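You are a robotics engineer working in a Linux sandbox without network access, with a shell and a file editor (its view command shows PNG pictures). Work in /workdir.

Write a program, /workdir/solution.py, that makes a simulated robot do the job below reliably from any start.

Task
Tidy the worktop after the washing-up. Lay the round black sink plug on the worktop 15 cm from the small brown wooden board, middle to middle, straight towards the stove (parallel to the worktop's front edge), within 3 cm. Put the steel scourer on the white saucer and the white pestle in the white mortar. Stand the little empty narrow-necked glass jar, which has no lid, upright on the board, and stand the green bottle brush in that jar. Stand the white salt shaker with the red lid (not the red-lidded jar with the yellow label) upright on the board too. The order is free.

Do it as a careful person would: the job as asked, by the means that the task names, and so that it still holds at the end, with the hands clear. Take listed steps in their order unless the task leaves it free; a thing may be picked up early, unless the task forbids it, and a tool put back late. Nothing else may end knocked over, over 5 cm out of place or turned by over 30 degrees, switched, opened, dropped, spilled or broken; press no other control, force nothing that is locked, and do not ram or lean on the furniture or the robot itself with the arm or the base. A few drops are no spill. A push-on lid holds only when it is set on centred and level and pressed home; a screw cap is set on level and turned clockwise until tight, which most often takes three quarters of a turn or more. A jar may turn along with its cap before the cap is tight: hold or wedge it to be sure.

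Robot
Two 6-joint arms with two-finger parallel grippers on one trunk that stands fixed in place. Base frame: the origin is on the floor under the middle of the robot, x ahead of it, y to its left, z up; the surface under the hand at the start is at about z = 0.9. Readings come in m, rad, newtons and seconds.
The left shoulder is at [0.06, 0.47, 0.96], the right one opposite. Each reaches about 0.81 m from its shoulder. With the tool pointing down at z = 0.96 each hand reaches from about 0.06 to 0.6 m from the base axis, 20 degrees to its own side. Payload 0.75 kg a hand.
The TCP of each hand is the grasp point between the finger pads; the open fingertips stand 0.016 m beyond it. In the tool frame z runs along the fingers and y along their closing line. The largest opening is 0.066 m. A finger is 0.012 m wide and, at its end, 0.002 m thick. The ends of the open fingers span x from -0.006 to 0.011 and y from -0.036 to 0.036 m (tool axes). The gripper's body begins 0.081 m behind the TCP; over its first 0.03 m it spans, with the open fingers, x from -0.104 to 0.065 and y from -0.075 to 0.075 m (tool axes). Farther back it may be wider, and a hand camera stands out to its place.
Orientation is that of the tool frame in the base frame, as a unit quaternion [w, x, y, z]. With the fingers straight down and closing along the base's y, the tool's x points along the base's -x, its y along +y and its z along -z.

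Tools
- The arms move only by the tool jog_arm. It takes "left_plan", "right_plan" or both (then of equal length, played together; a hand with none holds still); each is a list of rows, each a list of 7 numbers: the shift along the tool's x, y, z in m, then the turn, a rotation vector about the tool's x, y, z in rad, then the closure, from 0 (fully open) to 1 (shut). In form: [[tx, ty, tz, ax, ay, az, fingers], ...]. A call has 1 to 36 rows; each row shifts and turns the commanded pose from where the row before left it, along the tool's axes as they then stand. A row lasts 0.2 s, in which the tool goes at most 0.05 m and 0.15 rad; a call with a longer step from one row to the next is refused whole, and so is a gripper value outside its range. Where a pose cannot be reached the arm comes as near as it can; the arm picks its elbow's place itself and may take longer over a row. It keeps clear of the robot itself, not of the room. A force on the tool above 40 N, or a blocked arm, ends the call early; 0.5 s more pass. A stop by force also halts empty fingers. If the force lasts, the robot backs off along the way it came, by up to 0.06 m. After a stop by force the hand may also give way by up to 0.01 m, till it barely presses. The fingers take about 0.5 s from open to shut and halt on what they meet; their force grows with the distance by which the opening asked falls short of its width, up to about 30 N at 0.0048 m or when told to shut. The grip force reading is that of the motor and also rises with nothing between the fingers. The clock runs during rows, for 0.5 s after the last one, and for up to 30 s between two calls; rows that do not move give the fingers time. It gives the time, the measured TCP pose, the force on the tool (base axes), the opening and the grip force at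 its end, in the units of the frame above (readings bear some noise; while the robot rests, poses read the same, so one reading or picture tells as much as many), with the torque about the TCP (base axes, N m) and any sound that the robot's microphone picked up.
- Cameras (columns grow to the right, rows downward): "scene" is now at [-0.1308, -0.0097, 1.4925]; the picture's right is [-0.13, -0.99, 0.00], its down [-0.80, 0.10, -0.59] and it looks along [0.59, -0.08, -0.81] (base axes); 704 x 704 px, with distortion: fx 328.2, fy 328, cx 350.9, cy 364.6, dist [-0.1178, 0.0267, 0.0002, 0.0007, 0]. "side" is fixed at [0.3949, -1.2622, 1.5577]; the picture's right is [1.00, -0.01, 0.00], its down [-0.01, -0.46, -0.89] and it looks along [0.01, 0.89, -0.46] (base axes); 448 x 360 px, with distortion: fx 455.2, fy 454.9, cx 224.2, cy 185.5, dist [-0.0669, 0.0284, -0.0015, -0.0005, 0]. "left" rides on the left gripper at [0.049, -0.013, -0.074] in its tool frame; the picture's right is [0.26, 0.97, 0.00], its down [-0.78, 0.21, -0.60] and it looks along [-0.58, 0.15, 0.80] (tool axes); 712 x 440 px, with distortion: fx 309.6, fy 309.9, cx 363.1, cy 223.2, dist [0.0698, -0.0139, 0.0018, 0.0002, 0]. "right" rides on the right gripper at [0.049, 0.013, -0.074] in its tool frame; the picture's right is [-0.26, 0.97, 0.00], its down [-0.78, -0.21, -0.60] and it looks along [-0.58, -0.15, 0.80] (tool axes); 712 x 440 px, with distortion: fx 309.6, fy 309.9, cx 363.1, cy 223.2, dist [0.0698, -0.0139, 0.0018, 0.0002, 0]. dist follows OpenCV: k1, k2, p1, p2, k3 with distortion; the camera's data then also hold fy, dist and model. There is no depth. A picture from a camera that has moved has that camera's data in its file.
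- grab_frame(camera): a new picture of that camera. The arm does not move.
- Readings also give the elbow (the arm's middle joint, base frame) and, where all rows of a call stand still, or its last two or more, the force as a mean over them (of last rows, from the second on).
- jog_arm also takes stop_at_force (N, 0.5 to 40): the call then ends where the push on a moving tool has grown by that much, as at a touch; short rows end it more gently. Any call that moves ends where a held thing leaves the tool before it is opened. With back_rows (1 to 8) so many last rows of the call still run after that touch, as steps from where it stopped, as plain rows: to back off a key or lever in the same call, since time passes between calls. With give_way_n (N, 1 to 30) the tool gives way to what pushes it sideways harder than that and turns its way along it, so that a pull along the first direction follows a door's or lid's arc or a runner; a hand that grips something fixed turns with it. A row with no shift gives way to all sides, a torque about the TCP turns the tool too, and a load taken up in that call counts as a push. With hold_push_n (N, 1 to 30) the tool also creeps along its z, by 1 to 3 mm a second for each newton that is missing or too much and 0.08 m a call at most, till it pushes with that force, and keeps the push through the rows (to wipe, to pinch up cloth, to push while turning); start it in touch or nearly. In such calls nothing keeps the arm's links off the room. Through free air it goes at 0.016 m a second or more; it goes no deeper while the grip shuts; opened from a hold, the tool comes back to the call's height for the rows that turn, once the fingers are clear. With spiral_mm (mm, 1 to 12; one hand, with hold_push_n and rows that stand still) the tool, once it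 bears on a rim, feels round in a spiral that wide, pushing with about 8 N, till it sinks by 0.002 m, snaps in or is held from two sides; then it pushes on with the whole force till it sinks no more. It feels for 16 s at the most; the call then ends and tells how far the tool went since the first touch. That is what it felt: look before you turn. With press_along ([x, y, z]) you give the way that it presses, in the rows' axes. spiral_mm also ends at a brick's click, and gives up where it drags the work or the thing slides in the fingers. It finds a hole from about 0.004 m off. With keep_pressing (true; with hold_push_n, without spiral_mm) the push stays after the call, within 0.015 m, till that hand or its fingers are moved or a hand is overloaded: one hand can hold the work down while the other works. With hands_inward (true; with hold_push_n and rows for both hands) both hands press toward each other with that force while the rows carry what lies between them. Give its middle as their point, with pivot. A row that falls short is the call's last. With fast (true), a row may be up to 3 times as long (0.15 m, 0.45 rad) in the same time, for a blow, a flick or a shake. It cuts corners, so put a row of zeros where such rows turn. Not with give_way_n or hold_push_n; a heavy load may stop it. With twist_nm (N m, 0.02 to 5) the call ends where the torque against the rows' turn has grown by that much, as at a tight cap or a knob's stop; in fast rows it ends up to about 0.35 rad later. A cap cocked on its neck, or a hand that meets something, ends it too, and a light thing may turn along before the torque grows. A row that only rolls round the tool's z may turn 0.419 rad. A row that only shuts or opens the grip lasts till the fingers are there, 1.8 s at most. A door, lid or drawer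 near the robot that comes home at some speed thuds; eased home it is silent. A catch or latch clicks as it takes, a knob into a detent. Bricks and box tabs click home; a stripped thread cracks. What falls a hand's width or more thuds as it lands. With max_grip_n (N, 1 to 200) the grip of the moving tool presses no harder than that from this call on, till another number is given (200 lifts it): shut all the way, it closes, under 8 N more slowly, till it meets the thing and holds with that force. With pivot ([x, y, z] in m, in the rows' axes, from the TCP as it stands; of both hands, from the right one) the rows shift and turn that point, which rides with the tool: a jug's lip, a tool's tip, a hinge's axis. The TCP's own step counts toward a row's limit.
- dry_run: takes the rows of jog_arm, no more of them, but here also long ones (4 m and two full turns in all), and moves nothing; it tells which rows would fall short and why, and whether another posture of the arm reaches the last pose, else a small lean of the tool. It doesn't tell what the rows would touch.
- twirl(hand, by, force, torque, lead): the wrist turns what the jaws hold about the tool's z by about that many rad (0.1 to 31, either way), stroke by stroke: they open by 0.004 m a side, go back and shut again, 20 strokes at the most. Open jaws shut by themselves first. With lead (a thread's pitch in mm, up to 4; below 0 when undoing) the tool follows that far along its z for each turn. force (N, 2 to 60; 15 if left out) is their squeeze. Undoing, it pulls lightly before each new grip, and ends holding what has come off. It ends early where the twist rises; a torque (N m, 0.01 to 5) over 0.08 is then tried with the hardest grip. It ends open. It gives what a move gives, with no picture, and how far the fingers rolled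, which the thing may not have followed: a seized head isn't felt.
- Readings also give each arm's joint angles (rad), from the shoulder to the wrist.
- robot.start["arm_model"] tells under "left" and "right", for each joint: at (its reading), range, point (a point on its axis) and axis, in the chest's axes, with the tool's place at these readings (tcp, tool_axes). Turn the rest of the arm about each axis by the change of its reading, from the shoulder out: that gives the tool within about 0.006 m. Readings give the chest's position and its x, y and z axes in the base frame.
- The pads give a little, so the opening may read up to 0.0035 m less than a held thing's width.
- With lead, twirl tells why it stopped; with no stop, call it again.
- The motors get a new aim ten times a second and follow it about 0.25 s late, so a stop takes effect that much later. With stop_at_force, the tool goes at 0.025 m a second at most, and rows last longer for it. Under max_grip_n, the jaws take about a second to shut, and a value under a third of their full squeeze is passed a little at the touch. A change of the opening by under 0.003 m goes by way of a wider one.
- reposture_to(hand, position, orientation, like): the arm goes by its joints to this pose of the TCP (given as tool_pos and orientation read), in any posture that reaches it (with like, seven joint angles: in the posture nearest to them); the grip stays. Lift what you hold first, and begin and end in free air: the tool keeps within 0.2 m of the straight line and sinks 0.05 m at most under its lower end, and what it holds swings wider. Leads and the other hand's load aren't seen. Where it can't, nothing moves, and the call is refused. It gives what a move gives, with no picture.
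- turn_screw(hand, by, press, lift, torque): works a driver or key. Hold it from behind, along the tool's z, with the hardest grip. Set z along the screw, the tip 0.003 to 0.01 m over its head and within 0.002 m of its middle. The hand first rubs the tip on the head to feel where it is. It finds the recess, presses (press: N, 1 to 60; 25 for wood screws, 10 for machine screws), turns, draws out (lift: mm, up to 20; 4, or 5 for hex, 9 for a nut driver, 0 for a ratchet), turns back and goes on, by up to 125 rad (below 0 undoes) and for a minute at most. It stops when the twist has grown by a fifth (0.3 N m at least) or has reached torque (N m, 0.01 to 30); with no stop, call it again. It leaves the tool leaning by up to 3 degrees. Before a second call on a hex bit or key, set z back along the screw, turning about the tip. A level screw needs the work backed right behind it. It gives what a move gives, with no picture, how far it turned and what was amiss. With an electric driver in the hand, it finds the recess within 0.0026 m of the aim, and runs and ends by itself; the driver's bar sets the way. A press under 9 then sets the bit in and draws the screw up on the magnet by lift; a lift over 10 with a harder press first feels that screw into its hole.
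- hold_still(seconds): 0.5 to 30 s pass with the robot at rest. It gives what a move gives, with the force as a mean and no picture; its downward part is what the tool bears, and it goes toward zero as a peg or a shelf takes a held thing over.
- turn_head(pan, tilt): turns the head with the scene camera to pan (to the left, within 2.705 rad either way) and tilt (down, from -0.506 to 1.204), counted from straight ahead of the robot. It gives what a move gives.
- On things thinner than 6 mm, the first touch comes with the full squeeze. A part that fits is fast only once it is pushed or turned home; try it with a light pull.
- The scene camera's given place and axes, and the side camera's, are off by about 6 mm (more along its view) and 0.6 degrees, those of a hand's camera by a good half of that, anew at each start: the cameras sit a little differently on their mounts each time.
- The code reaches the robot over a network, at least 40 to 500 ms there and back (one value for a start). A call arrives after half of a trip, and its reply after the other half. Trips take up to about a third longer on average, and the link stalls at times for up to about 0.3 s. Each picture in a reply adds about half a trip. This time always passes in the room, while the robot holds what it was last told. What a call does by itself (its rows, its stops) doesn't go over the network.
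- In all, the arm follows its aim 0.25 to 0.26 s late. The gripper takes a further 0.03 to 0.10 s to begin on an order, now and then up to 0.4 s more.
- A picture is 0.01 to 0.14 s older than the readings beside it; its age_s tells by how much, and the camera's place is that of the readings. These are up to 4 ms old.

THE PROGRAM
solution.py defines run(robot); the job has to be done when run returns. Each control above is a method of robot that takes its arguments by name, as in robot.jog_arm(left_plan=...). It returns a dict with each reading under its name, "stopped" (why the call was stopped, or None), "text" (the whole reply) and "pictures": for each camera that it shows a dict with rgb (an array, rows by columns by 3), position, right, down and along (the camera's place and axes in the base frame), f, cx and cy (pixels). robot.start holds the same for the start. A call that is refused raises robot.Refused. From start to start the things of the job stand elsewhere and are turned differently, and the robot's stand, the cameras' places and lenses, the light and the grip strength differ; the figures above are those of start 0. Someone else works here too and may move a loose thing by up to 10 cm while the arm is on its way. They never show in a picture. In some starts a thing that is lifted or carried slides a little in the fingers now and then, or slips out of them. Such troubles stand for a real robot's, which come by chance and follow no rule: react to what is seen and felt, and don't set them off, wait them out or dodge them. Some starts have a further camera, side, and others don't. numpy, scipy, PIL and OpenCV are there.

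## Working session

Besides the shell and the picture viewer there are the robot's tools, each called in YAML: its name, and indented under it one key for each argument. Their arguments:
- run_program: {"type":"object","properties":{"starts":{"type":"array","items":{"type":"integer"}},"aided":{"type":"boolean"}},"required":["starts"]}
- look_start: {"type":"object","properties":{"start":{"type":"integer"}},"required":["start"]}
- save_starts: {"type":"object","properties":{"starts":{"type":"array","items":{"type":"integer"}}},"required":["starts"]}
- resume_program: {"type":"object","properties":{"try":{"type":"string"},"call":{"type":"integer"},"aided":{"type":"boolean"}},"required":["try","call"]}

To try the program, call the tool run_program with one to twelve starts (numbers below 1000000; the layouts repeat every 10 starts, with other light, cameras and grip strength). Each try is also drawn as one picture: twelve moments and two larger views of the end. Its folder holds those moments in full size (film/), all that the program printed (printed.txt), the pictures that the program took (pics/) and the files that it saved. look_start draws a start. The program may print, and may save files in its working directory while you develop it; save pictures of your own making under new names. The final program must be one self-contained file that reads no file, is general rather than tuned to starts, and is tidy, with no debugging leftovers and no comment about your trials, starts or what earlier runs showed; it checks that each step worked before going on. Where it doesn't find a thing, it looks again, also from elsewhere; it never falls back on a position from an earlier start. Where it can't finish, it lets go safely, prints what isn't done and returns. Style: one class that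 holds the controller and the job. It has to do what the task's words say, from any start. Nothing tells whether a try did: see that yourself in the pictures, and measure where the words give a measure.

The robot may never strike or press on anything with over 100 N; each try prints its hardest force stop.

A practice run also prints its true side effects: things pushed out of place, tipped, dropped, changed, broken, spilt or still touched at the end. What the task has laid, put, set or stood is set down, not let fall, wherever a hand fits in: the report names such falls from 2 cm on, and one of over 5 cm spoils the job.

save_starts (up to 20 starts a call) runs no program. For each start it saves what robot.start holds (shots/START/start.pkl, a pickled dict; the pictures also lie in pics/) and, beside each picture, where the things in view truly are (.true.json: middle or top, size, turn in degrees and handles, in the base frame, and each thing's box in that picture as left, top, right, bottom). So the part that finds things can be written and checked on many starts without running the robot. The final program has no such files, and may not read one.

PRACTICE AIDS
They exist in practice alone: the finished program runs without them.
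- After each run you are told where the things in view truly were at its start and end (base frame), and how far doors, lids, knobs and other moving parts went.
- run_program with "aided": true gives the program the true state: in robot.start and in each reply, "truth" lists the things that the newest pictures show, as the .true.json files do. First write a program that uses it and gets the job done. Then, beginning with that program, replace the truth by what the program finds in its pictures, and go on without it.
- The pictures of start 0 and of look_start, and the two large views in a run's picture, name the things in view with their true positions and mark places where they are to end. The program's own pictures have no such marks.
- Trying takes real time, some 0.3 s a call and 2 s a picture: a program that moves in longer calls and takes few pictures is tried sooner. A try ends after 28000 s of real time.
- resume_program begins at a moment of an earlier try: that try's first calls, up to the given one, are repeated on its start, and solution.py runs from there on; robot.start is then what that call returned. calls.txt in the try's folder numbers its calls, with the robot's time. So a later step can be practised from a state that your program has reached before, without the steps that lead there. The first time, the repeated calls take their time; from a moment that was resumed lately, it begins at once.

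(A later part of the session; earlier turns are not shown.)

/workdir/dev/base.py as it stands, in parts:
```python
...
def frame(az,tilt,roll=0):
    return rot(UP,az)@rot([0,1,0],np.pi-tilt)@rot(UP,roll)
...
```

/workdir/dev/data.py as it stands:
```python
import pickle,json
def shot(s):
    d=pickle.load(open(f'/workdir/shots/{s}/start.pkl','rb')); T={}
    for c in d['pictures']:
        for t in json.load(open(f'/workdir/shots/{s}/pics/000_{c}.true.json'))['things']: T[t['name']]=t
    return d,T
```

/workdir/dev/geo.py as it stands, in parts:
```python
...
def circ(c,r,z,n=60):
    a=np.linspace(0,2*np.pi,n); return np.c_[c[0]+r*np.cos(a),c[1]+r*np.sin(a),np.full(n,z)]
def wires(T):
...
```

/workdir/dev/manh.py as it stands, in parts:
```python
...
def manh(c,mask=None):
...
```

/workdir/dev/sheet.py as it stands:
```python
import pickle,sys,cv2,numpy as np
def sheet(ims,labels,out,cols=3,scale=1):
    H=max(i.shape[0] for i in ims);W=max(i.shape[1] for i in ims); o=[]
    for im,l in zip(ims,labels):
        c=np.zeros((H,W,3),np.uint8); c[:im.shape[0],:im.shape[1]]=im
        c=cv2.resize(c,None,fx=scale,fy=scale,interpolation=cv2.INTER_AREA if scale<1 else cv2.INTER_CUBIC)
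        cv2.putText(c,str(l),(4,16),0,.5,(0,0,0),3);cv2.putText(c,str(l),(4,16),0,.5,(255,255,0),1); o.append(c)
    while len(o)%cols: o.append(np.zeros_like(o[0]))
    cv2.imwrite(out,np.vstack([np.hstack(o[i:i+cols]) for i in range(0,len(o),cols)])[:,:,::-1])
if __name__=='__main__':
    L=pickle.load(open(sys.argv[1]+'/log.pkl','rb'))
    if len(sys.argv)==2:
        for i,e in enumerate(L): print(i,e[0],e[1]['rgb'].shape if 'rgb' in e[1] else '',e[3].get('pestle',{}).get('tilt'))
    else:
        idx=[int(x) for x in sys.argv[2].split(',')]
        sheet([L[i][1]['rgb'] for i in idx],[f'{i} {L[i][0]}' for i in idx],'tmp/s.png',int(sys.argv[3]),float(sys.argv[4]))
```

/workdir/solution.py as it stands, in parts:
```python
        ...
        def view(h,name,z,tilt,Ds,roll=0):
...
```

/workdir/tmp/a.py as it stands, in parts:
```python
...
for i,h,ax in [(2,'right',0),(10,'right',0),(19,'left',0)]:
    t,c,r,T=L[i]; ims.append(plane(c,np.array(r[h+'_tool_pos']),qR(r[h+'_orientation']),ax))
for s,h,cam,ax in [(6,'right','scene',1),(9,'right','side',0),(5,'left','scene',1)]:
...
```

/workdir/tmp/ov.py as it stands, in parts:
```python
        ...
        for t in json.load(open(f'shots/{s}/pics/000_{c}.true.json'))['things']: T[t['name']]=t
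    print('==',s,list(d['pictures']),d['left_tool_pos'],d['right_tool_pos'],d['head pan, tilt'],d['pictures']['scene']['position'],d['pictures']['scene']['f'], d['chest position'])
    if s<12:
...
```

View /workdir/tmp/s.png

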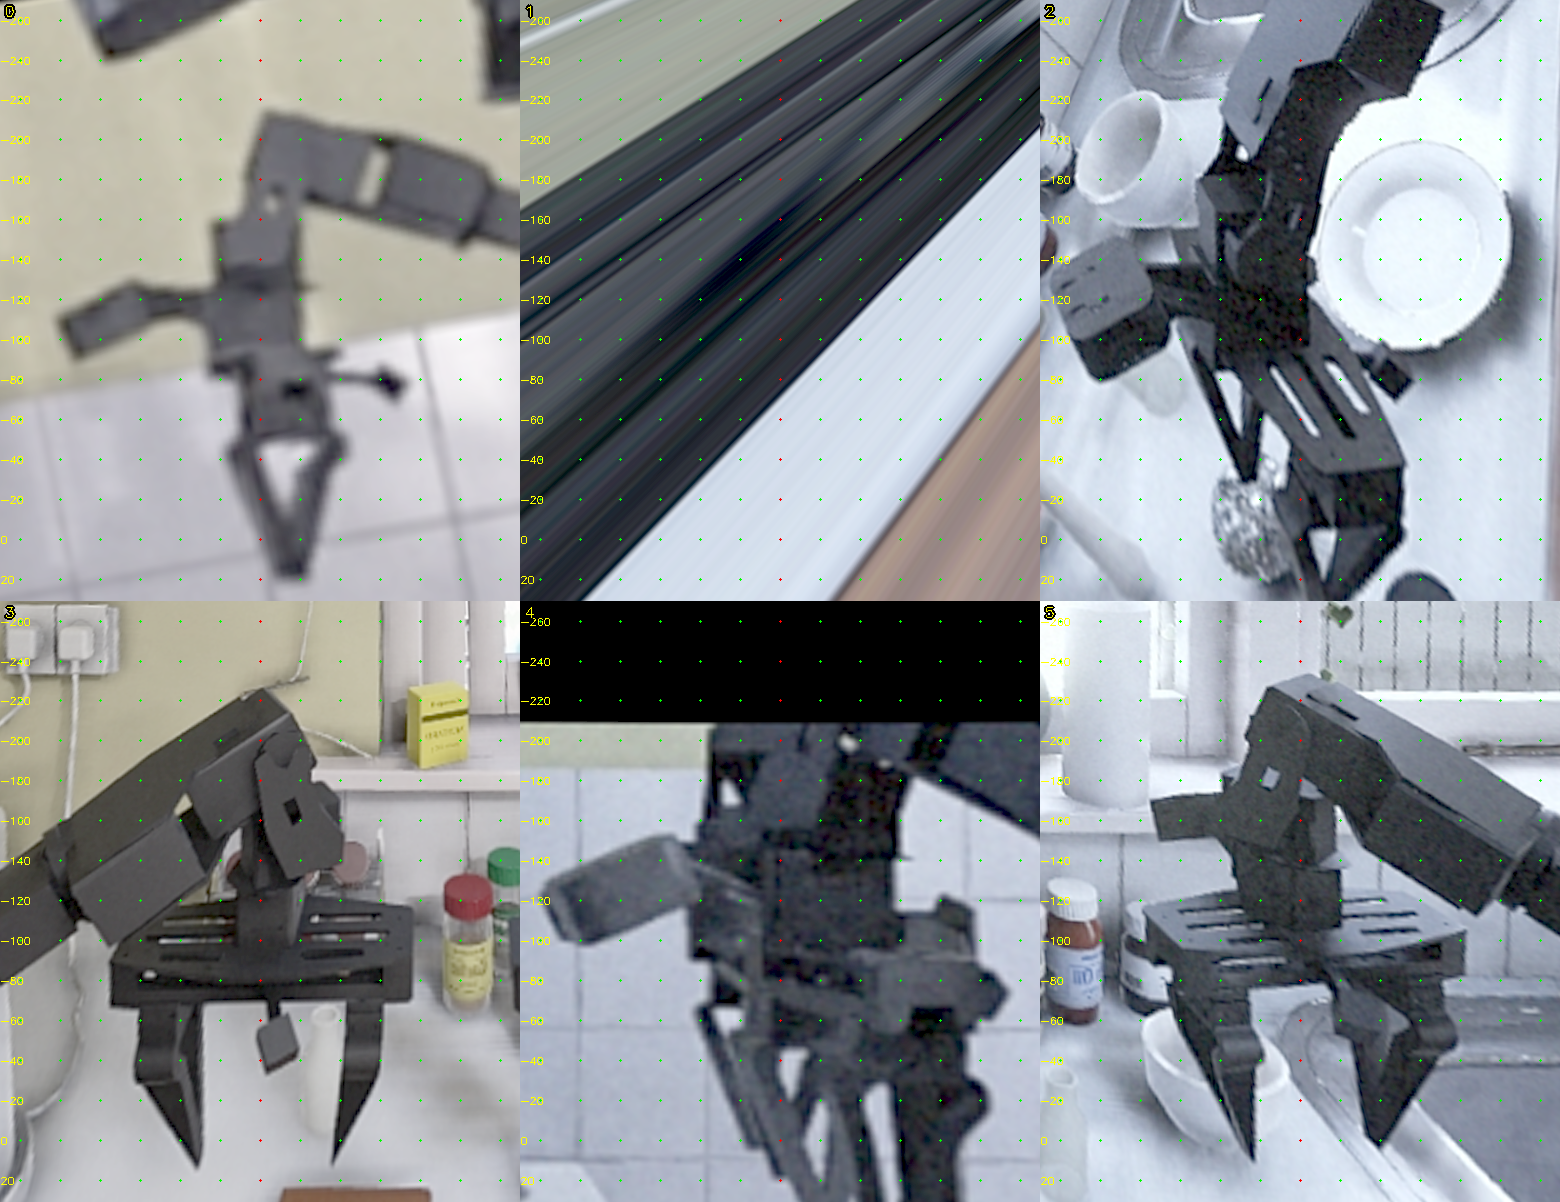

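View /workdir/tmp/s2.png

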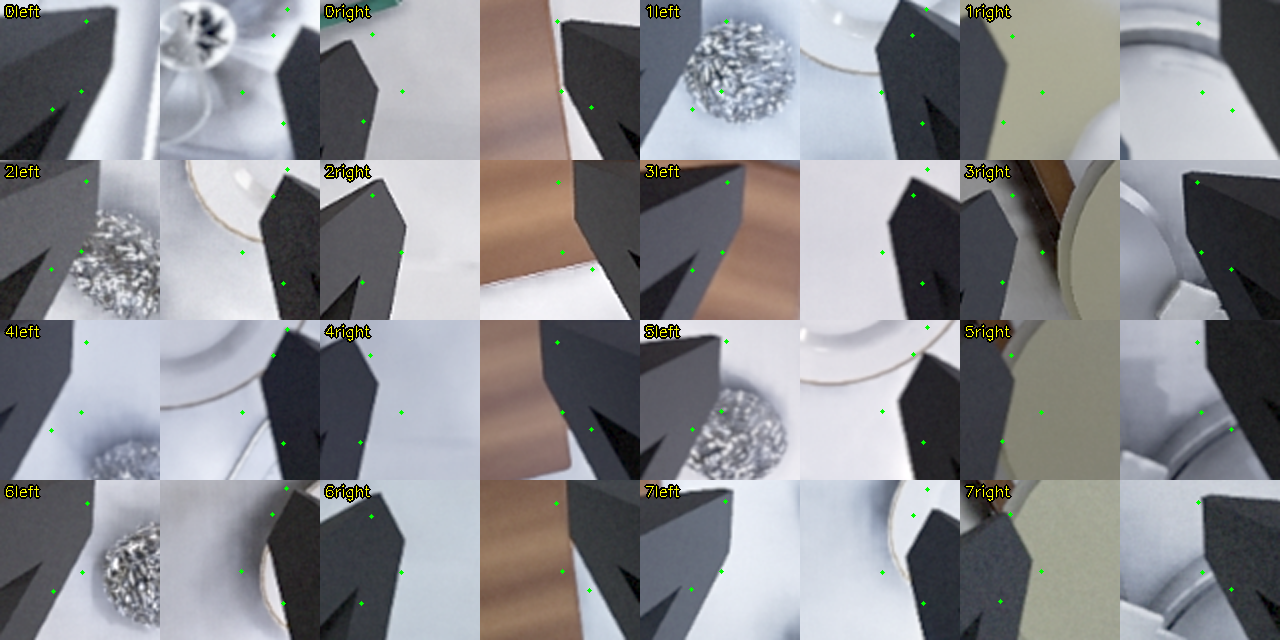

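```bash
cd /workdir
mkdir -p src; cat > src/a_head.py <<'E'
"""Tidies the worktop after the washing-up with a two-armed robot."""
import itertools
from types import SimpleNamespace as Record

import cv2
import numpy as np
from scipy.spatial.transform import Rotation


class Tidier:
    """The controller and the job. Lengths are in m, angles in rad, places in the base frame.

    A thing is known by its foot (the middle of its underside) and its axis (from foot to top).
    A pose is a position and a 3 x 3 matrix whose columns are the tool's axes.
    """

    UP = np.array([0.0, 0.0, 1.0])
    WORKTOP = 0.9
    BOARD = np.array([0.17, 0.12, 0.012])
    PLUG_DISTANCE = 0.15

    # Outlines of the round things, as (radius, height) from the foot upwards.
    PROFILES = {
        "plug": [(0.022, 0), (0.025, 0.009), (0.0055, 0.0095), (0.0055, 0.024)],
        "scourer": [(0.012, 0.001), (0.025, 0.006), (0.031, 0.015), (0.025, 0.025), (0.012, 0.031)],
        "pestle": [(0.008, 0), (0.014, 0.005), (0.016, 0.015), (0.012, 0.04), (0.0095, 0.1),
                   (0.011, 0.118), (0.005, 0.125)],
        "jar": [(0.0215, 0), (0.0215, 0.052), (0.013, 0.072), (0.013, 0.092)],
        "shaker": [(0.024, 0.002), (0.024, 0.08), (0.021, 0.092), (0.023, 0.093), (0.023, 0.115)],
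        "brush": [(0.0045, 0), (0.0045, 0.16), (0.008, 0.162), (0.008, 0.19)],
        "saucer": [(0.04, 0), (0.075, 0.02)],
        "mortar": [(0.035, 0), (0.056, 0.028), (0.06, 0.067)],
        "spice jar": [(0.025, 0.002), (0.025, 0.08), (0.021, 0.098), (0.024, 0.099), (0.024, 0.12)],
        "kettle": [(0.078, 0.022), (0.06, 0.235)],
    }

    # How a thing is gripped: the height of the grip above its foot, how far beyond the TCP that
    # point lies, its width there, the opening on the way in, and the least, best and largest tilt.
    GRIPS = {
        "plug": Record(height=0.0195, depth=0.008, width=0.011, opening=0.04, tilts=(0.0, 0.3, 0.7)),
        "scourer": Record(height=0.015, depth=0.005, width=0.054, opening=0.066, tilts=(0.0, 0.3, 0.7)),
        "pestle": Record(height=0.098, depth=-0.004, width=0.019, opening=0.066, tilts=(0.5, 0.8, 1.3)),
        "jar": Record(height=0.045, depth=-0.004, width=0.043, opening=0.066, tilts=(0.5, 0.75, 1.1)),
        "shaker": Record(height=0.064, depth=-0.004, width=0.048, opening=0.066, tilts=(0.6, 0.85, 1.3)),
        "brush": Record(height=0.125, depth=0.011, width=0.009, opening=0.04, tilts=(1.55, 1.65, 1.85)),
    }

    # The arms: links, the upper arm's built-in bend, joint ranges with a margin.
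    SHOULDERS = {"left": np.array([0.06, 0.47, 0.96]), "right": np.array([0.06, -0.47, 0.96])}
    UPPER_ARM, FOREARM, HAND, BEND = 0.3059, 0.3, 0.1997, 0.196
    LOWEST = np.array([-2.5, -1.7, 0.53, -1.35, -1.7, -2.85])
    HIGHEST = np.array([2.5, 1.15, 2.95, 1.35, 2.12, 2.85])
    FULL_OPENING = 0.066

    # Balls (x, y, z, radius) in the tool frame that cover the gripper, and one finger from its pad.
    BODY_BALLS = np.array(
        [(x, y, -0.087, 0.015) for x in (-0.02, 0.02) for y in (-0.062, -0.03, 0, 0.03, 0.062)]
        + [(0.053, -0.008, -0.078, 0.014), (0.053, 0.008, -0.078, 0.014), (-0.055, 0, -0.115, 0.024),
           (-0.083, 0, -0.11, 0.027), (0, 0, -0.115, 0.03), (0, 0, -0.15, 0.033), (0, 0, -0.195, 0.033)])
    FINGER_BALLS = np.array(
        [(0.002, 0.001, 0.011, 0.005), (0.002, 0.004, -0.004, 0.008), (-0.008, 0.008, -0.024, 0.01),
         (0.008, 0.008, -0.024, 0.01), (-0.016, 0.014, -0.046, 0.014), (0.014, 0.014, -0.046, 0.014),
         (0, 0.016, -0.066, 0.018)])

    class Setback(Exception):
        """A step did not work out; the job looks again and plans anew."""

    def __init__(self, robot):
        self.robot = robot
        self.reading = robot.start
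        self.random = np.random.default_rng(0)
        self.things = {}
        self.along_edge = np.array([0.0, -1.0, 0.0])
        self.front = None
        self.hands = {}
        for side in self.SHOULDERS:
            self.hands[side] = Record(side=side, shoulder=self.SHOULDERS[side], twist=np.eye(3),
                                      mount=np.zeros(3), closure=0.0, load=None)
            self.hands[side].aim = self.read_pose(self.hands[side])

E
cat > src/b_motion.py <<'E'
    # ------------------------------------------------------------------ geometry

    @staticmethod
    def turn(axis, angle):
        """Matrices that turn by the angle (or angles) about the axis."""
        vectors = np.multiply.outer(angle, np.asarray(axis, float))
        return Rotation.from_rotvec(vectors.reshape(-1, 3)).as_matrix().reshape(vectors.shape + (3,))

    @staticmethod
    def unit(vector):
        return vector / (np.linalg.norm(vector, axis=-1, keepdims=True) + 1e-12)

    def axes(self, heading, tilt, roll=0.0):
        """The tool's axes when it leans from straight down by tilt, towards heading."""
        return self.turn(self.UP, heading) @ self.turn((0, 1, 0), np.pi - tilt) @ self.turn(self.UP, roll)

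    @staticmethod
    def bearing(hand, point):
        return np.arctan2(point[..., 1] - hand.shoulder[1], point[..., 0] - hand.shoulder[0])

    def joints(self, hand, position, axes):
        """Joint angles, wrist and elbow for poses; poses out of reach get a straight elbow."""
        wrist = position - self.HAND * axes[..., 2]
        reach = wrist - hand.shoulder
        pan = self.bearing(hand, wrist)
        a, b = self.UPPER_ARM, self.FOREARM
        bend = np.arccos(np.clip(((reach ** 2).sum(-1) - a * a - b * b) / (2 * a * b), -1, 1))
        lean = (np.arctan2(np.hypot(reach[..., 0], reach[..., 1]), reach[..., 2])
                - np.arctan2(b * np.sin(bend), a + b * np.cos(bend)))
        outward = np.stack([np.cos(pan), np.sin(pan), 0 * pan], -1)
        elbow = hand.shoulder + a * (np.sin(lean)[..., None] * outward + np.cos(lean)[..., None] * self.UP)
        rest = np.swapaxes(self.turn(self.UP, pan) @ self.turn((0, 1, 0), lean + bend), -1, -2) @ axes
        ahead, aside = rest[..., 0, 2], rest[..., 1, 2]
        twist = np.arctan(aside * ahead / (ahead ** 2 + 1e-6))
        pitch = np.arctan2(ahead * np.cos(twist) + aside * np.sin(twist), rest[..., 2, 2])
        across = -np.sin(twist)[..., None] * rest[..., 0, :] + np.cos(twist)[..., None] * rest[..., 1, :]
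        roll = np.arctan2(across[..., 0], across[..., 1])
        angles = np.stack([pan, lean - self.BEND, bend + self.BEND, twist, pitch, roll], -1)
        return angles, wrist, elbow

    def cylinders(self, name, thing):
        """Cylinders (foot, axis, radius, height) that cover a thing."""
        if name == "board":
            return [(thing.foot + shift * thing.long_side, self.UP, 0.066, self.BOARD[2])
                    for shift in (-0.032, 0.032)]
        radius, height = np.max(self.PROFILES[name], axis=0)
        if name == "kettle":
            handle = thing.foot + 0.08 * self.along_edge - 0.05 * np.cross(self.UP, self.along_edge)
            return [(thing.foot, self.UP, radius, height + 0.035), (thing.foot, self.UP, 0.095, 0.028),
                    (handle, self.UP, 0.065, height)]
        if name == "jar":
            return [(thing.foot, thing.axis, radius, 0.064), (thing.foot, thing.axis, 0.014, height)]
        if name == "pestle":
            return [(thing.foot, thing.axis, radius, 0.04), (thing.foot, thing.axis, 0.012, height)]
        if name == "plug":
            return [(thing.foot, thing.axis, radius, 0.01), (thing.foot, thing.axis, 0.006, height)]
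        return [(thing.foot, thing.axis, radius, height)]

    def gap_to_things(self, centres, radii, skip=()):
        """The least gap between balls (last two dimensions) and the known things."""
        gap = np.full(centres.shape[:-2], 1.0)
        for name, thing in self.things.items():
            if name in skip:
                continue
            for foot, axis, radius, height in self.cylinders(name, thing):
                offset = centres - foot
                along = offset @ axis
                beside = np.sqrt(np.maximum(np.einsum("...i,...i", offset, offset) - along ** 2, 0)) - radius
                beyond = np.maximum(along - height, -along)
                inside = np.minimum(np.maximum(beside, beyond), 0)
                distance = np.hypot(np.maximum(beside, 0), np.maximum(beyond, 0)) + inside
                gap = np.minimum(gap, (distance - radii).min(-1))
        return gap

    def load_balls(self, load):
        """Balls in the tool frame that cover a held thing, without reaching past its ends."""
        radius, height = np.max(self.PROFILES[load.name], axis=0)
        if height > 2 * radius:
            steps = np.linspace(radius, height - radius, min(9, int(height / radius)))
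            return np.array([(*(load.foot + step * load.axis), radius) for step in steps])
        first = self.unit(np.cross(load.axis, (0.3, 1, 0.1)))
        ring = self.turn(load.axis, np.arange(6) * np.pi / 3) @ first * (radius - height / 2)
        return np.c_[load.foot + load.axis * height / 2 + ring, np.full(6, height / 2)]

    def survey_poses(self, hand, position, axes, opening, load=None, skip=()):
        """For poses: the joint angles, and the least gap of arm, hand and load to anything else."""
        angles, wrist, elbow = self.joints(hand, position, axes)
        finger = self.FINGER_BALLS + (0, opening / 2, 0, 0)
        balls = np.vstack([self.BODY_BALLS, finger, finger * (1, -1, 1, 1)])
        above_worktop = np.ones(len(balls))
        above_worktop[:len(self.BODY_BALLS)] = 0
        if load is not None:
            balls = np.vstack([balls, self.load_balls(load)])
            above_worktop = np.r_[above_worktop, np.zeros(len(balls) - len(above_worktop))]
        centres = position[..., None, :] + balls[:, :3] @ np.swapaxes(axes, -1, -2)
        floor = (centres[..., 2] - balls[:, 3] - self.WORKTOP + 0.02 * above_worktop).min(-1)
        forearm = wrist[..., None, :] + np.linspace(0.15, 0.9, 5)[:, None] * (elbow - wrist)[..., None, :]
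        centres = np.concatenate([centres, forearm], -2)
        gap = np.minimum(floor, self.gap_to_things(centres, np.r_[balls[:, 3], np.full(5, 0.045)], skip))
        in_range = ((angles > self.LOWEST) & (angles < self.HIGHEST)).all(-1)
        return angles, np.where(in_range, gap, -1.0)

    # ------------------------------------------------------------------ moving

    def call(self, control, **arguments):
        try:
            reply = getattr(self.robot, control)(**arguments)
        except self.robot.Refused as refusal:
            raise self.Setback(f"{control} was refused: {refusal}") from refusal
        if "left_tool_pos" in reply:
            self.reading = reply
        return reply

    def read_pose(self, hand):
        """The pose of the hand as its motors report it."""
        w, x, y, z = self.reading[hand.side + "_orientation"]
        return np.array(self.reading[hand.side + "_tool_pos"]), Rotation.from_quat([x, y, z, w]).as_matrix()

    def pose(self, hand):
        """The pose of the hand with the measured twist of its wrist put right."""
        position, axes = self.read_pose(hand)
        return position, axes @ hand.twist

    def width(self, hand):
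        return self.reading[hand.side + "_width"]

    def play(self, hand, poses, speed, **options):
        """Leads the commanded pose through the poses, at most speed m a row."""
        position, axes = hand.aim
        rows = []
        for next_position, next_axes in poses:
            shift = next_position - position
            rotation = Rotation.from_matrix(axes.T @ next_axes).as_rotvec()
            count = int(np.ceil(max(np.linalg.norm(shift) / speed, np.linalg.norm(rotation) / 0.14, 1)))
            for _ in range(count):
                rows.append([*map(float, axes.T @ shift / count), *map(float, rotation / count), hand.closure])
                axes = axes @ Rotation.from_rotvec(rotation / count).as_matrix()
            position = next_position
        for first in range(0, len(rows), 36):
            reply = self.call("jog_arm", **{hand.side + "_plan": rows[first:first + 36]}, **options)
            if reply["stopped"]:
                hand.aim = self.read_pose(hand)
                raise self.Setback(f"the {hand.side} arm was stopped: {reply['stopped']}")
        hand.aim = position, axes

    def go(self, hand, position, axes, speed=0.012, tolerance=0.0015, tries=3):
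        """Goes straight to a pose nearby, and makes up for where the soft joints come to rest."""
        for attempt in range(tries):
            now, now_axes = self.pose(hand)
            miss = position - now
            skew = Rotation.from_matrix(axes @ now_axes.T).as_rotvec()
            if attempt and np.linalg.norm(miss) < tolerance and np.linalg.norm(skew) < 0.02:
                break
            if attempt:
                miss *= min(1.0, 0.008 / (np.linalg.norm(miss) + 1e-9))
            aim_axes = Rotation.from_rotvec(skew * (0.6 if attempt else 1)).as_matrix() @ hand.aim[1]
            if np.linalg.norm(skew) < 0.012:
                aim_axes = hand.aim[1]
            self.play(hand, [(hand.aim[0] + miss, aim_axes)], speed)

    def shift(self, hand, vector, speed=0.012):
        self.play(hand, [(hand.aim[0] + vector, hand.aim[1])], speed)

    def set_fingers(self, hand, opening, rows=1):
        closures = np.linspace(hand.closure, 1 - opening / self.FULL_OPENING, rows + 1)[1:].clip(0, 1)
        hand.closure = float(closures[-1])
        self.call("jog_arm", **{hand.side + "_plan": [[0] * 6 + [float(c)] for c in closures]})

    def blend(self, hand, points, frames, share):
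        """Poses along legs from way point to way point; the tool turns along with the arm."""
        own = Rotation.from_matrix((self.turn(self.UP, -self.bearing(hand, points)) @ frames).reshape(-1, 3, 3))
        index = np.arange(len(own)).reshape(points.shape[:-1])
        begin, end = index[..., :-1].ravel(), index[..., 1:].ravel()
        turns = (own[begin].inv() * own[end]).as_rotvec()[:, None] * share[:, None]
        turned = own[np.repeat(begin, len(share))] * Rotation.from_rotvec(turns.reshape(-1, 3))
        position = points[..., :-1, None, :] + share[:, None] * np.diff(points, axis=-2)[..., None, :]
        position = position.reshape(*points.shape[:-2], -1, 3)
        axes = turned.as_matrix().reshape(position.shape + (3,))
        return position, self.turn(self.UP, self.bearing(hand, position)) @ axes

    def route(self, hand, start, goal, opening, load):
        """A short and clear way between two poses, as way points with their tool axes."""
        ends = np.array([start[0], goal[0]])
        end_axes = np.array([start[1], goal[1]])
        end_gap = self.survey_poses(hand, ends, end_axes, opening, load)[1]
        least = min(0.008, max(end_gap.min(), -0.015) - 0.003)
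        heading = self.bearing(hand, ends)
        outward = np.stack([np.cos(heading), np.sin(heading), 0 * heading], -1)
        own = self.turn(self.UP, -heading) @ end_axes
        keep_upright = load is not None and (end_axes @ load.axis)[:, 2].min() > 0.94
        best, best_cost, count = None, np.inf, 120
        for attempt in range(10):
            draw = self.random.random((count, 2, 6))
            draw[0] = (0, 0, 0.5, 0, 0, 0)
            if best is not None:
                draw = np.clip(best[2] + self.random.normal(0, 0.1, draw.shape), 0, 1)
            back, rise, aside, early, neutral, tilt = np.moveaxis(draw, -1, 0)
            via = ends + (0.3 * rise ** 1.5)[..., None] * self.UP - (0.28 * back ** 2)[..., None] * outward
            via += (0.8 * (aside - 0.5) ** 3)[..., None] * np.cross(self.UP, outward)
            via += (0.4 * early ** 2)[..., None] * (ends[::-1] - ends) * (1, 1, 0)
            via_own = np.broadcast_to(own, (count, 2, 3, 3))
            if not keep_upright:
                via_own = np.where((neutral > 0.5)[..., None, None], self.axes(0, 1.5 * tilt), via_own)
            via_axes = self.turn(self.UP, self.bearing(hand, via)) @ via_own
            points = np.insert(np.tile(ends, (count, 1, 1)), [1, 1], via, axis=1)
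            frames = np.insert(np.tile(end_axes, (count, 1, 1, 1)), [1, 1], via_axes, axis=1)
            position, axes = self.blend(hand, points, frames, np.linspace(0, 1, 14))
            angles, gap = self.survey_poses(hand, position, axes, opening, load)
            steps = np.abs(np.diff(angles, axis=1))
            lengths = np.linalg.norm(np.diff(position, axis=1), axis=-1)
            tight = (np.maximum(0.035 - gap[:, 1:], 0) / 0.01) ** 2
            cost = lengths.sum(1) + 0.06 * steps.sum((1, 2)) + (tight * (3 * lengths + 0.004)).sum(1)
            if load is not None:
                cost += 1.5 * (position[..., 2].max(1) - self.WORKTOP)
                cost += 8 * np.maximum(self.front + 0.06 - position[..., 0], 0).max(1)
            cost[(gap[:, 1:].min(1) < least) | (steps.max((1, 2)) > 0.45)] = np.inf
            pick = cost.argmin()
            improved = best is not None
            if cost[pick] < best_cost:
                best, best_cost = (points[pick], frames[pick], draw[pick]), cost[pick]
            if improved and attempt >= 2:
                break
        if best is None:
            raise self.Setback(f"there is no clear way for the {hand.side} arm")
        return best[:2]

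    def travel(self, hand, position, axes):
        """Goes round everything known to a pose in free air."""
        opening = self.width(hand)
        points, frames = self.route(hand, self.pose(hand), (position, axes), opening, hand.load)
        path, path_axes = self.blend(hand, points, frames, np.linspace(0, 1, 60))
        angles = self.joints(hand, path, path_axes)[0]
        speed, rate = (0.035, 0.13) if hand.load is None else (0.022, 0.1)
        turned = Rotation.from_matrix(np.swapaxes(path_axes[:-1], 1, 2) @ path_axes[1:]).magnitude()
        effort = np.maximum(np.linalg.norm(np.diff(path, axis=0), axis=1) / speed,
                            np.maximum(np.abs(np.diff(angles, axis=0)).max(1), turned) / rate)
        clock = np.r_[0, np.cumsum(effort + 1e-6)]
        ticks = np.arange(1, np.ceil(clock[-1]) + 3)
        pace = np.cumsum(np.minimum(np.minimum(ticks, ticks[::-1]) / 3, 1))
        chosen = np.searchsorted(clock, pace / pace[-1] * clock[-1]).clip(0, len(path) - 1)
        roll = self.turn(self.UP, -Rotation.from_matrix(hand.twist).as_rotvec()[2])
        self.play(hand, [(path[i], path_axes[i] @ roll) for i in chosen], 0.049)
        if np.linalg.norm(self.pose(hand)[0] - position) > 0.035:
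            hand.aim = self.read_pose(hand)
            raise self.Setback(f"the {hand.side} arm did not arrive")

    def park(self, hand):
        """Takes the hand up and to its own side, out of the scene camera's view."""
        position = hand.shoulder + (0.22, 0, 0.25)
        if np.linalg.norm(self.pose(hand)[0] - position) > 0.04:
            self.travel(hand, position, self.axes(0.0, 0.25))

E
```

```text
(no output)
```

```bash
cd /workdir; cat > src/d_plan.py <<'E'
    # ------------------------------------------------------------------ planning

    def targets(self, name):
        """The places where the foot of a thing may go, and the height to bring it in at."""
        if name in ("scourer", "pestle", "brush"):
            host = self.things[self.HOSTS[name]]
            floor, rim = self.FLOORS[self.HOSTS[name]], self.PROFILES[self.HOSTS[name]][-1][1]
            return [host.foot + floor * self.UP], rim - floor + 0.025
        board = self.things["board"]
        if name == "plug":
            return [board.foot + self.PLUG_DISTANCE * self.along_edge], 0.03
        lengthwise = 0.043 * board.long_side * (1 if name == "shaker" else -1)
        sideways = np.cross(self.UP, board.long_side)
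        return [board.foot + self.BOARD[2] * self.UP + lengthwise + offset * sideways
                for offset in (0, -0.016, 0.016)], 0.03

    def strain(self, angles, gap):
        """The cost of a series of poses: little room, a stretched arm, a wrist near its dead point."""
        least = gap.min(-1)
        cost = ((np.maximum(0.03 - least, 0) / 0.015) ** 2 + 2 * np.maximum(0.85 - angles[..., 2].min(-1), 0)
                + 5 * np.maximum(0.22 - np.abs(angles[..., 4]).min(-1), 0))
        return np.where((least < -0.002) | (np.ptp(angles[..., 3], axis=-1) > 0.9), np.inf, cost)

    def grasps(self, hand, name):
        """The ways in which this hand can take the thing, the best first."""
        thing, grip = self.things[name], self.GRIPS[name]
        least, best, most = grip.tilts
        tilts = np.arange(least, most + 0.01, 0.1)
        point, depth = thing.foot + grip.height * thing.axis, grip.depth
        if thing.axis[2] > 0.7:
            tilt, swing = map(np.ravel, np.meshgrid(tilts, np.arange(-0.8, 0.81, 0.2)))
            axes = self.axes(self.bearing(hand, point) + swing, tilt)
        else:
            tilt, swing = map(np.ravel, np.meshgrid(tilts[tilts > 0.95], (-0.2, -0.1, 0, 0.1, 0.2)))
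            axes = self.turn(thing.axis, swing) @ self.axes(np.arctan2(*thing.axis[1::-1]), tilt - np.pi / 2)
            depth, swing = max(0.0175 - (point[2] - self.WORKTOP), 0), 4 * swing
        position = point - depth * axes[..., 2]
        way = position[:, None] - np.linspace(0, self.STANDOFF, 5)[:, None] * axes[:, None, :, 2]
        way = np.concatenate([way, position[:, None] + self.LIFT * self.UP], 1)
        way_axes = np.broadcast_to(axes[:, None], way.shape + (3,))
        cost = self.strain(*self.survey_poses(hand, way, way_axes, grip.opening, skip=[name]))
        cost += np.abs(tilt - best) + np.abs(swing)
        return [Record(cost=cost[i], tilt=tilt[i], position=position[i], axes=axes[i],
                       load=Record(name=name, foot=axes[i].T @ (thing.foot - position[i]), axis=axes[i].T @ thing.axis))
                for i in np.argsort(cost) if np.isfinite(cost[i])]

    def upright_axes(self, load, heading):
        """The tool axes that hold the load upright."""
        axes = self.axes(heading, np.arctan2(-load.axis[0], -load.axis[2]))
        return axes @ self.turn((0, 0, 1), np.arcsin(load.axis[1]) * (load.axis[0] < -0.5))

    def placing(self, hand, load, feet, height):
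        """The best way for this hand to set its load down at one of the places, or None."""
        name = load.name
        which, swing = map(np.ravel, np.meshgrid(range(len(feet)), np.arange(-0.8, 0.81, 0.2)))
        foot = np.array(feet)[which]
        axes = self.upright_axes(load, self.bearing(hand, foot) + swing)
        position = foot - axes @ load.foot
        down = position[:, None] + np.linspace(0, height, 4)[:, None] * self.UP
        away = position[:, None] - np.linspace(0, self.RETREAT, 4)[:, None] * axes[:, None, :, 2]
        way_axes = np.broadcast_to(axes[:, None], down.shape + (3,))
        grip = self.GRIPS[name]
        host = [self.HOSTS[name]] if name == "scourer" else []
        first = self.survey_poses(hand, down, way_axes, grip.width, skip=[name, *host])
        second = self.survey_poses(hand, away, way_axes, self.release_opening(name), skip=[name, *host])
        cost = self.strain(*(np.concatenate(pair, 1) for pair in zip(first, second)))
        cost += np.abs(swing) + 0.1 * (which > 0)
        balls = self.load_balls(load)
        room = self.gap_to_things(position[:, None] + balls[:, :3] @ np.swapaxes(axes, 1, 2), balls[:, 3],
                                  [name, "board", self.HOSTS.get(name)])
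        cost[room < 0.006] = np.inf
        i = cost.argmin()
        if np.isfinite(cost[i]):
            return Record(cost=cost[i], foot=foot[i], position=position[i], axes=axes[i], height=height)
        return None

    def release_opening(self, name):
        return min(self.GRIPS[name].width + 0.04, self.FULL_OPENING)

    def carry_plan(self, name, feet, height):
        """The best way for one hand to take the thing to one of the places, or None."""
        best = None
        for hand in self.hands.values():
            tried = set()
            for grasp in self.grasps(hand, name):
                if grasp.tilt in tried or (best and grasp.cost > best.cost):
                    continue
                tried.add(grasp.tilt)
                place = self.placing(hand, grasp.load, feet, height)
                if place and (best is None or grasp.cost + place.cost < best.cost):
                    best = Record(cost=grasp.cost + place.cost, name=name, hand=hand, grasp=grasp, place=place,
                                  final=True)
        return best

    def cost_after(self, plan, name):
        """What it would cost to bring a thing home once the plan has been carried out."""
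        was = self.things[plan.name]
        self.things[plan.name] = Record(foot=plan.place.foot, axis=self.UP)
        onward = self.carry_plan(name, *self.targets(name))
        self.things[plan.name] = was
        return onward.cost if onward else np.inf

    def free_spots(self, name):
        """Free places on the worktop between the two arms, the roomiest first."""
        spots = np.array([(self.front + x, y, self.WORKTOP) for x in np.arange(0.08, 0.29, 0.04)
                          for y in np.arange(-0.16, 0.161, 0.04)])
        room = self.gap_to_things(spots[:, None] + 0.005 * self.UP, self.GRIPS[name].width / 2, [name])
        spots, room = spots[room > 0.025], room[room > 0.025]
        return spots[np.argsort(np.abs(spots[:, 1]) - 3 * np.minimum(room, 0.07))[:10]]

    def plan_for(self, name):
        """How to bring a thing home, or else to where the other hand can take it over."""
        feet, height = self.targets(name)
        plans = [plan for plan in (self.carry_plan(name, [foot], height) for foot in feet) if plan]
        for plan in plans:
            plan.rank = plan.cost + 0.1 * (plan is not plans[0])
            partner = {"jar": "shaker", "shaker": "jar"}.get(name)
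            if partner in self.things and not self.is_home(partner):
                plan.rank += min(self.cost_after(plan, partner), 20)
        if name != "brush" and min((plan.cost for plan in plans), default=np.inf) > 5:
            for spot in self.free_spots(name):
                plan = self.carry_plan(name, [spot], 0.03)
                if plan and np.linalg.norm(spot - self.things[name].foot) > 0.04:
                    plan.final = False
                    plan.cost = plan.rank = plan.cost + self.cost_after(plan, name) + 2
                    plans.append(plan)
        return min((plan for plan in plans if np.isfinite(plan.cost)), key=lambda plan: plan.rank, default=None)

    def next_plan(self, names):
        """The first of the things that can be moved with room to spare, or else the easiest."""
        plans = []
        for name in names:
            plan = self.plan_for(name)
            if plan and plan.cost < 2.5:
                return plan
            plans += [plan] if plan else []
        return min(plans, key=lambda plan: plan.cost, default=None)

    def is_home(self, name):
        thing = self.things.get(name)
        host = self.things.get(self.HOSTS.get(name, "board"))
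        if thing is None or host is None:
            return False
        offset = thing.foot - host.foot
        if name == "plug":
            return np.linalg.norm((offset - self.PLUG_DISTANCE * self.along_edge)[:2]) < 0.02
        if name in self.HOSTS:
            return np.linalg.norm(offset[:2]) < {"scourer": 0.035, "pestle": 0.05, "brush": 0.025}[name]
        reach = np.abs([offset @ host.long_side, offset @ np.cross(self.UP, host.long_side)])
        return thing.axis[2] > 0.95 and (reach < self.BOARD[:2] / 2 - 0.02).all()

E
python3 - <<'E'
s=open('/workdir/src/a_head.py').read()
s=s.replace('''    PLUG_DISTANCE = 0.15
''','''    PLUG_DISTANCE = 0.15
    ORDER = ("scourer", "plug", "pestle", "shaker", "jar", "brush")
    HOSTS = {"scourer": "saucer", "pestle": "mortar", "brush": "jar"}
    FLOORS = {"saucer": 0.008, "mortar": 0.012, "jar": 0.005}
    STANDOFF, LIFT, RETREAT = 0.1, 0.025, 0.075
''')
open('/workdir/src/a_head.py','w').write(s)
E
cat > dev/build.py <<'E'
import glob,sys
def text(): return ''.join(open(f).read() for f in sorted(glob.glob('/workdir/src/*.py')))
def load():
    open('/workdir/tmp/built.py','w').write(text()); sys.path.insert(0,'/workdir/tmp'); import built; return built
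E
cat > dev/truth.py <<'E'
import numpy as np
from types import SimpleNamespace as Record
NAMES={'plug':'sink plug','scourer':'steel scourer','pestle':'pestle','jar':'bottle brush jar','shaker':'salt shaker','brush':'bottle brush','saucer':'saucer','mortar':'mortar','board':'small wooden board'}
UP=np.array([0,0,1.])
def from_truth(T):
    o={}
    for k,n in NAMES.items():
        t=T.get(n)
        if not t: continue
        c=np.array(t['centre']); h=t['size'][2]
        ax=UP
        if k in('brush','pestle','jar','shaker') and t['tilt']>45:
            y=np.radians(t['yaw']); ax=np.array([np.sin(y),-np.cos(y),0])
        o[k]=Record(foot=c-ax*h/2,axis=ax,tilt=t['tilt'],yaw=t['yaw'])
        if k=='brush' and t['tilt']>45: o[k].foot[2]=.9045
        if k=='board':
            y=np.radians(t['yaw']+90); o[k].long_side=np.array([np.cos(y),np.sin(y),0])
    w=T.get('worktop beside the sink')
    if w:
        w=np.array(w['top']); o['kettle']=Record(foot=w+[.088,-.465,0],axis=UP); o['spice jar']=Record(foot=w+[.30,-.015,0],axis=UP)
    return o,w[0]-.15
E
cat > tmp/a.py <<'E'
import sys,time; sys.path.insert(0,'dev')
from geo import *; from data import shot; from truth import *; import build
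B=build.load()
# spice jar and front edge places
for s in (0,1,2,5,7):
    d,T=shot(s); th,fr=from_truth(T); c=d['pictures']['scene']
    im=draw(c,[circ(th['spice jar'].foot,.024,z) for z in(.9,1.02)]+[circ(th['kettle'].foot,r,z) for r,z in((.092,.92),(.078,.922),(.06,1.135))]+[np.linspace([fr,-.5,.9],[fr,.5,.9])]+wires(T))
    if s in(1,7): cv2.imwrite(f'tmp/s{s}.png',cv2.resize(im[180:490,150:620],None,fx=1.7,fy=1.7)[:,:,::-1])
cv2.imwrite('tmp/s.png',np.hstack([cv2.imread('tmp/s1.png'),cv2.imread('tmp/s7.png')]))
E
python3 tmp/a.py
cat > dev/plantest.py <<'E'
import sys,time; sys.path.insert(0,'dev')
from geo import *; from data import shot; from truth import *; import build
B=build.load()
def sim(d,th,fr,routes=True):
    t=B.Tidier(Record(start=d)); t.things=th; t.front=fr; out=[]
    park={h:(t.hands[h].shoulder+(.22,0,.25),t.axes(0.,.25)) for h in t.hands}
    for step in range(10):
        todo=[n for n in t.ORDER if not t.is_home(n)]
        if not todo: break
        if len(todo)>1 and 'brush' in todo: todo.remove('brush')
        t0=time.time(); p=t.next_plan(todo); dt=time.time()-t0
        if p is None: out.append('STUCK '+str(todo)); break
        g=p.grasp; h=p.hand; msg=f"{p.name}{'' if p.final else '(relay)'} {h.side[0]} c{g.cost:.1f}+{p.place.cost:.1f} t{g.tilt:.1f}"
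        if routes:
          try:
            t0=time.time()
            t.route(h,park[h.side],(g.position-t.STANDOFF*g.axes[:,2],g.axes),.066,None)
            was=t.things.pop(p.name)
            pts,_=t.route(h,(g.position+t.LIFT*UP,g.axes),(p.place.position+p.place.height*UP,p.place.axes),t.GRIPS[p.name].width,g.load)
            t.things[p.name]=Record(foot=p.place.foot,axis=UP)
            t.route(h,(p.place.position-t.RETREAT*p.place.axes[:,2],p.place.axes),park[h.side],.066,None)
            msg+=f" up{pts[:,2].max()-g.position[2]:.2f} [{dt:.1f},{time.time()-t0:.1f}s]"
          except t.Setback as e: msg+=' NOROUTE'
        t.things[p.name]=Record(foot=p.place.foot,axis=UP); out.append(msg)
    return out
if __name__=='__main__':
  for s in range(10):
    d,T=shot(s); th,fr=from_truth(T); print(s,' | '.join(sim(d,th,fr)),flush=True)
E
python3 dev/plantest.py
```

```text
0 scourer l c0.4+0.0 t0.5 up0.06 [0.0,0.9s] | plug r c0.0+0.0 t0.3 up0.05 [0.0,0.9s] | jar r c0.8+0.0 t0.7 up0.05 [0.7,0.9s] | pestle(relay) r c1.0+0.0 t0.8 up0.05 [0.5,0.8s] | pestle l c0.0+0.1 t0.8 up0.11 [0.0,0.8s] | shaker r c0.2+2.0 t0.7 up0.05 [0.1,0.9s] | brush r c1.5+0.3 t1.7 NOROUTE
1 scourer l c0.2+0.0 t0.3 up0.06 [0.0,0.8s] | plug r c0.1+0.0 t0.4 up0.05 [0.0,0.8s] | pestle l c0.0+0.1 t0.8 up0.11 [0.0,0.8s] | shaker l c0.1+0.0 t0.9 up0.05 [0.1,0.8s] | jar l c0.1+0.0 t0.8 up0.05 [0.1,0.8s] | brush r c1.5+0.1 t1.7 up0.24 [0.0,0.8s]
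2 scourer l c0.2+0.0 t0.3 up0.06 [0.0,0.8s] | plug r c0.3+0.2 t0.6 up0.05 [0.0,0.9s] | pestle l c0.0+0.1 t0.8 up0.11 [0.0,0.9s] | jar l c0.1+0.0 t0.8 up0.05 [0.7,0.8s] | shaker l c1.7+0.4 t1.2 up0.21 [0.1,0.9s] | brush r c1.5+0.1 t1.7 up0.24 [0.0,0.9s]
3 scourer l c0.3+0.0 t0.4 up0.06 [0.0,0.8s] | plug l c0.2+0.0 t0.5 up0.06 [0.0,0.8s] | pestle l c0.0+0.1 t0.8 up0.11 [0.0,0.8s] | jar l c0.1+0.0 t0.8 up0.05 [0.3,0.8s] | shaker l c3.2+0.7 t1.0 up0.06 [0.1,0.9s] | brush r c1.5+0.1 t1.7 up0.25 [0.0,0.9s]
4 scourer l c0.2+0.0 t0.3 up0.06 [0.0,0.8s] | plug r c0.2+0.0 t0.5 up0.06 [0.0,0.8s] | pestle l c0.1+0.0 t0.9 up0.11 [0.0,0.8s] | jar r c0.1+0.0 t0.7 up0.05 [0.3,0.8s] | shaker r c2.2+0.8 t1.0 up0.06 [0.1,0.8s] | brush r c1.5+0.1 t1.7 up0.24 [0.0,0.9s]
5 scourer l c0.2+0.0 t0.3 up0.06 [0.0,0.8s] | plug l c0.3+0.2 t0.6 up0.06 [0.0,0.8s] | pestle l c0.0+0.1 t0.8 up0.13 [0.0,0.9s] | shaker l c0.6+0.0 t0.9 up0.08 [0.1,0.8s] | jar l c0.1+0.0 t0.7 up0.05 [0.1,0.8s] | brush r c1.5+0.1 t1.7 up0.24 [0.0,0.9s]
6 scourer l c0.2+0.0 t0.3 up0.07 [0.0,0.8s] | plug r c0.7+0.1 t0.7 up0.05 [0.0,0.8s] | pestle l c0.0+0.1 t0.8 up0.11 [0.0,0.8s] | shaker l c0.1+0.0 t0.9 up0.05 [0.1,0.8s] | jar r c0.5+0.0 t0.7 up0.08 [0.0,0.8s] | brush r c1.5+0.1 t1.7 up0.24 [0.0,0.9s]
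7 scourer l c0.2+0.0 t0.3 up0.06 [0.0,0.9s] | plug l c0.5+0.5 t0.7 up0.05 [0.0,0.8s] | pestle l c0.0+0.1 t0.8 up0.11 [0.0,0.8s] | shaker l c0.6+0.0 t0.9 up0.05 [0.1,0.8s] | jar r c0.2+0.0 t0.8 up0.08 [0.1,0.8s] | brush r c1.5+0.1 t1.7 up0.25 [0.0,0.9s]
8 scourer l c0.2+0.0 t0.3 up0.06 [0.0,0.8s] | plug r c0.1+0.0 t0.4 up0.05 [0.0,0.8s] | pestle l c0.0+0.1 t0.8 up0.11 [0.0,0.8s] | shaker l c0.1+0.0 t0.9 up0.07 [0.1,0.8s] | jar l c0.4+0.0 t0.9 up0.07 [0.1,0.9s] | brush r c1.5+0.1 t1.7 up0.24 [0.0,0.9s]
9 scourer l c0.2+0.0 t0.3 up0.06 [0.0,0.8s] | plug r c0.1+0.0 t0.4 up0.05 [0.0,0.8s] | pestle l c0.0+0.1 t0.8 up0.10 [0.0,0.9s] | shaker l c0.1+0.0 t0.9 up0.05 [0.1,0.9s] | jar r c0.1+0.1 t0.7 up0.08 [0.1,0.8s] | brush r c1.5+0.1 t1.7 up0.24 [0.0,0.9s]
```

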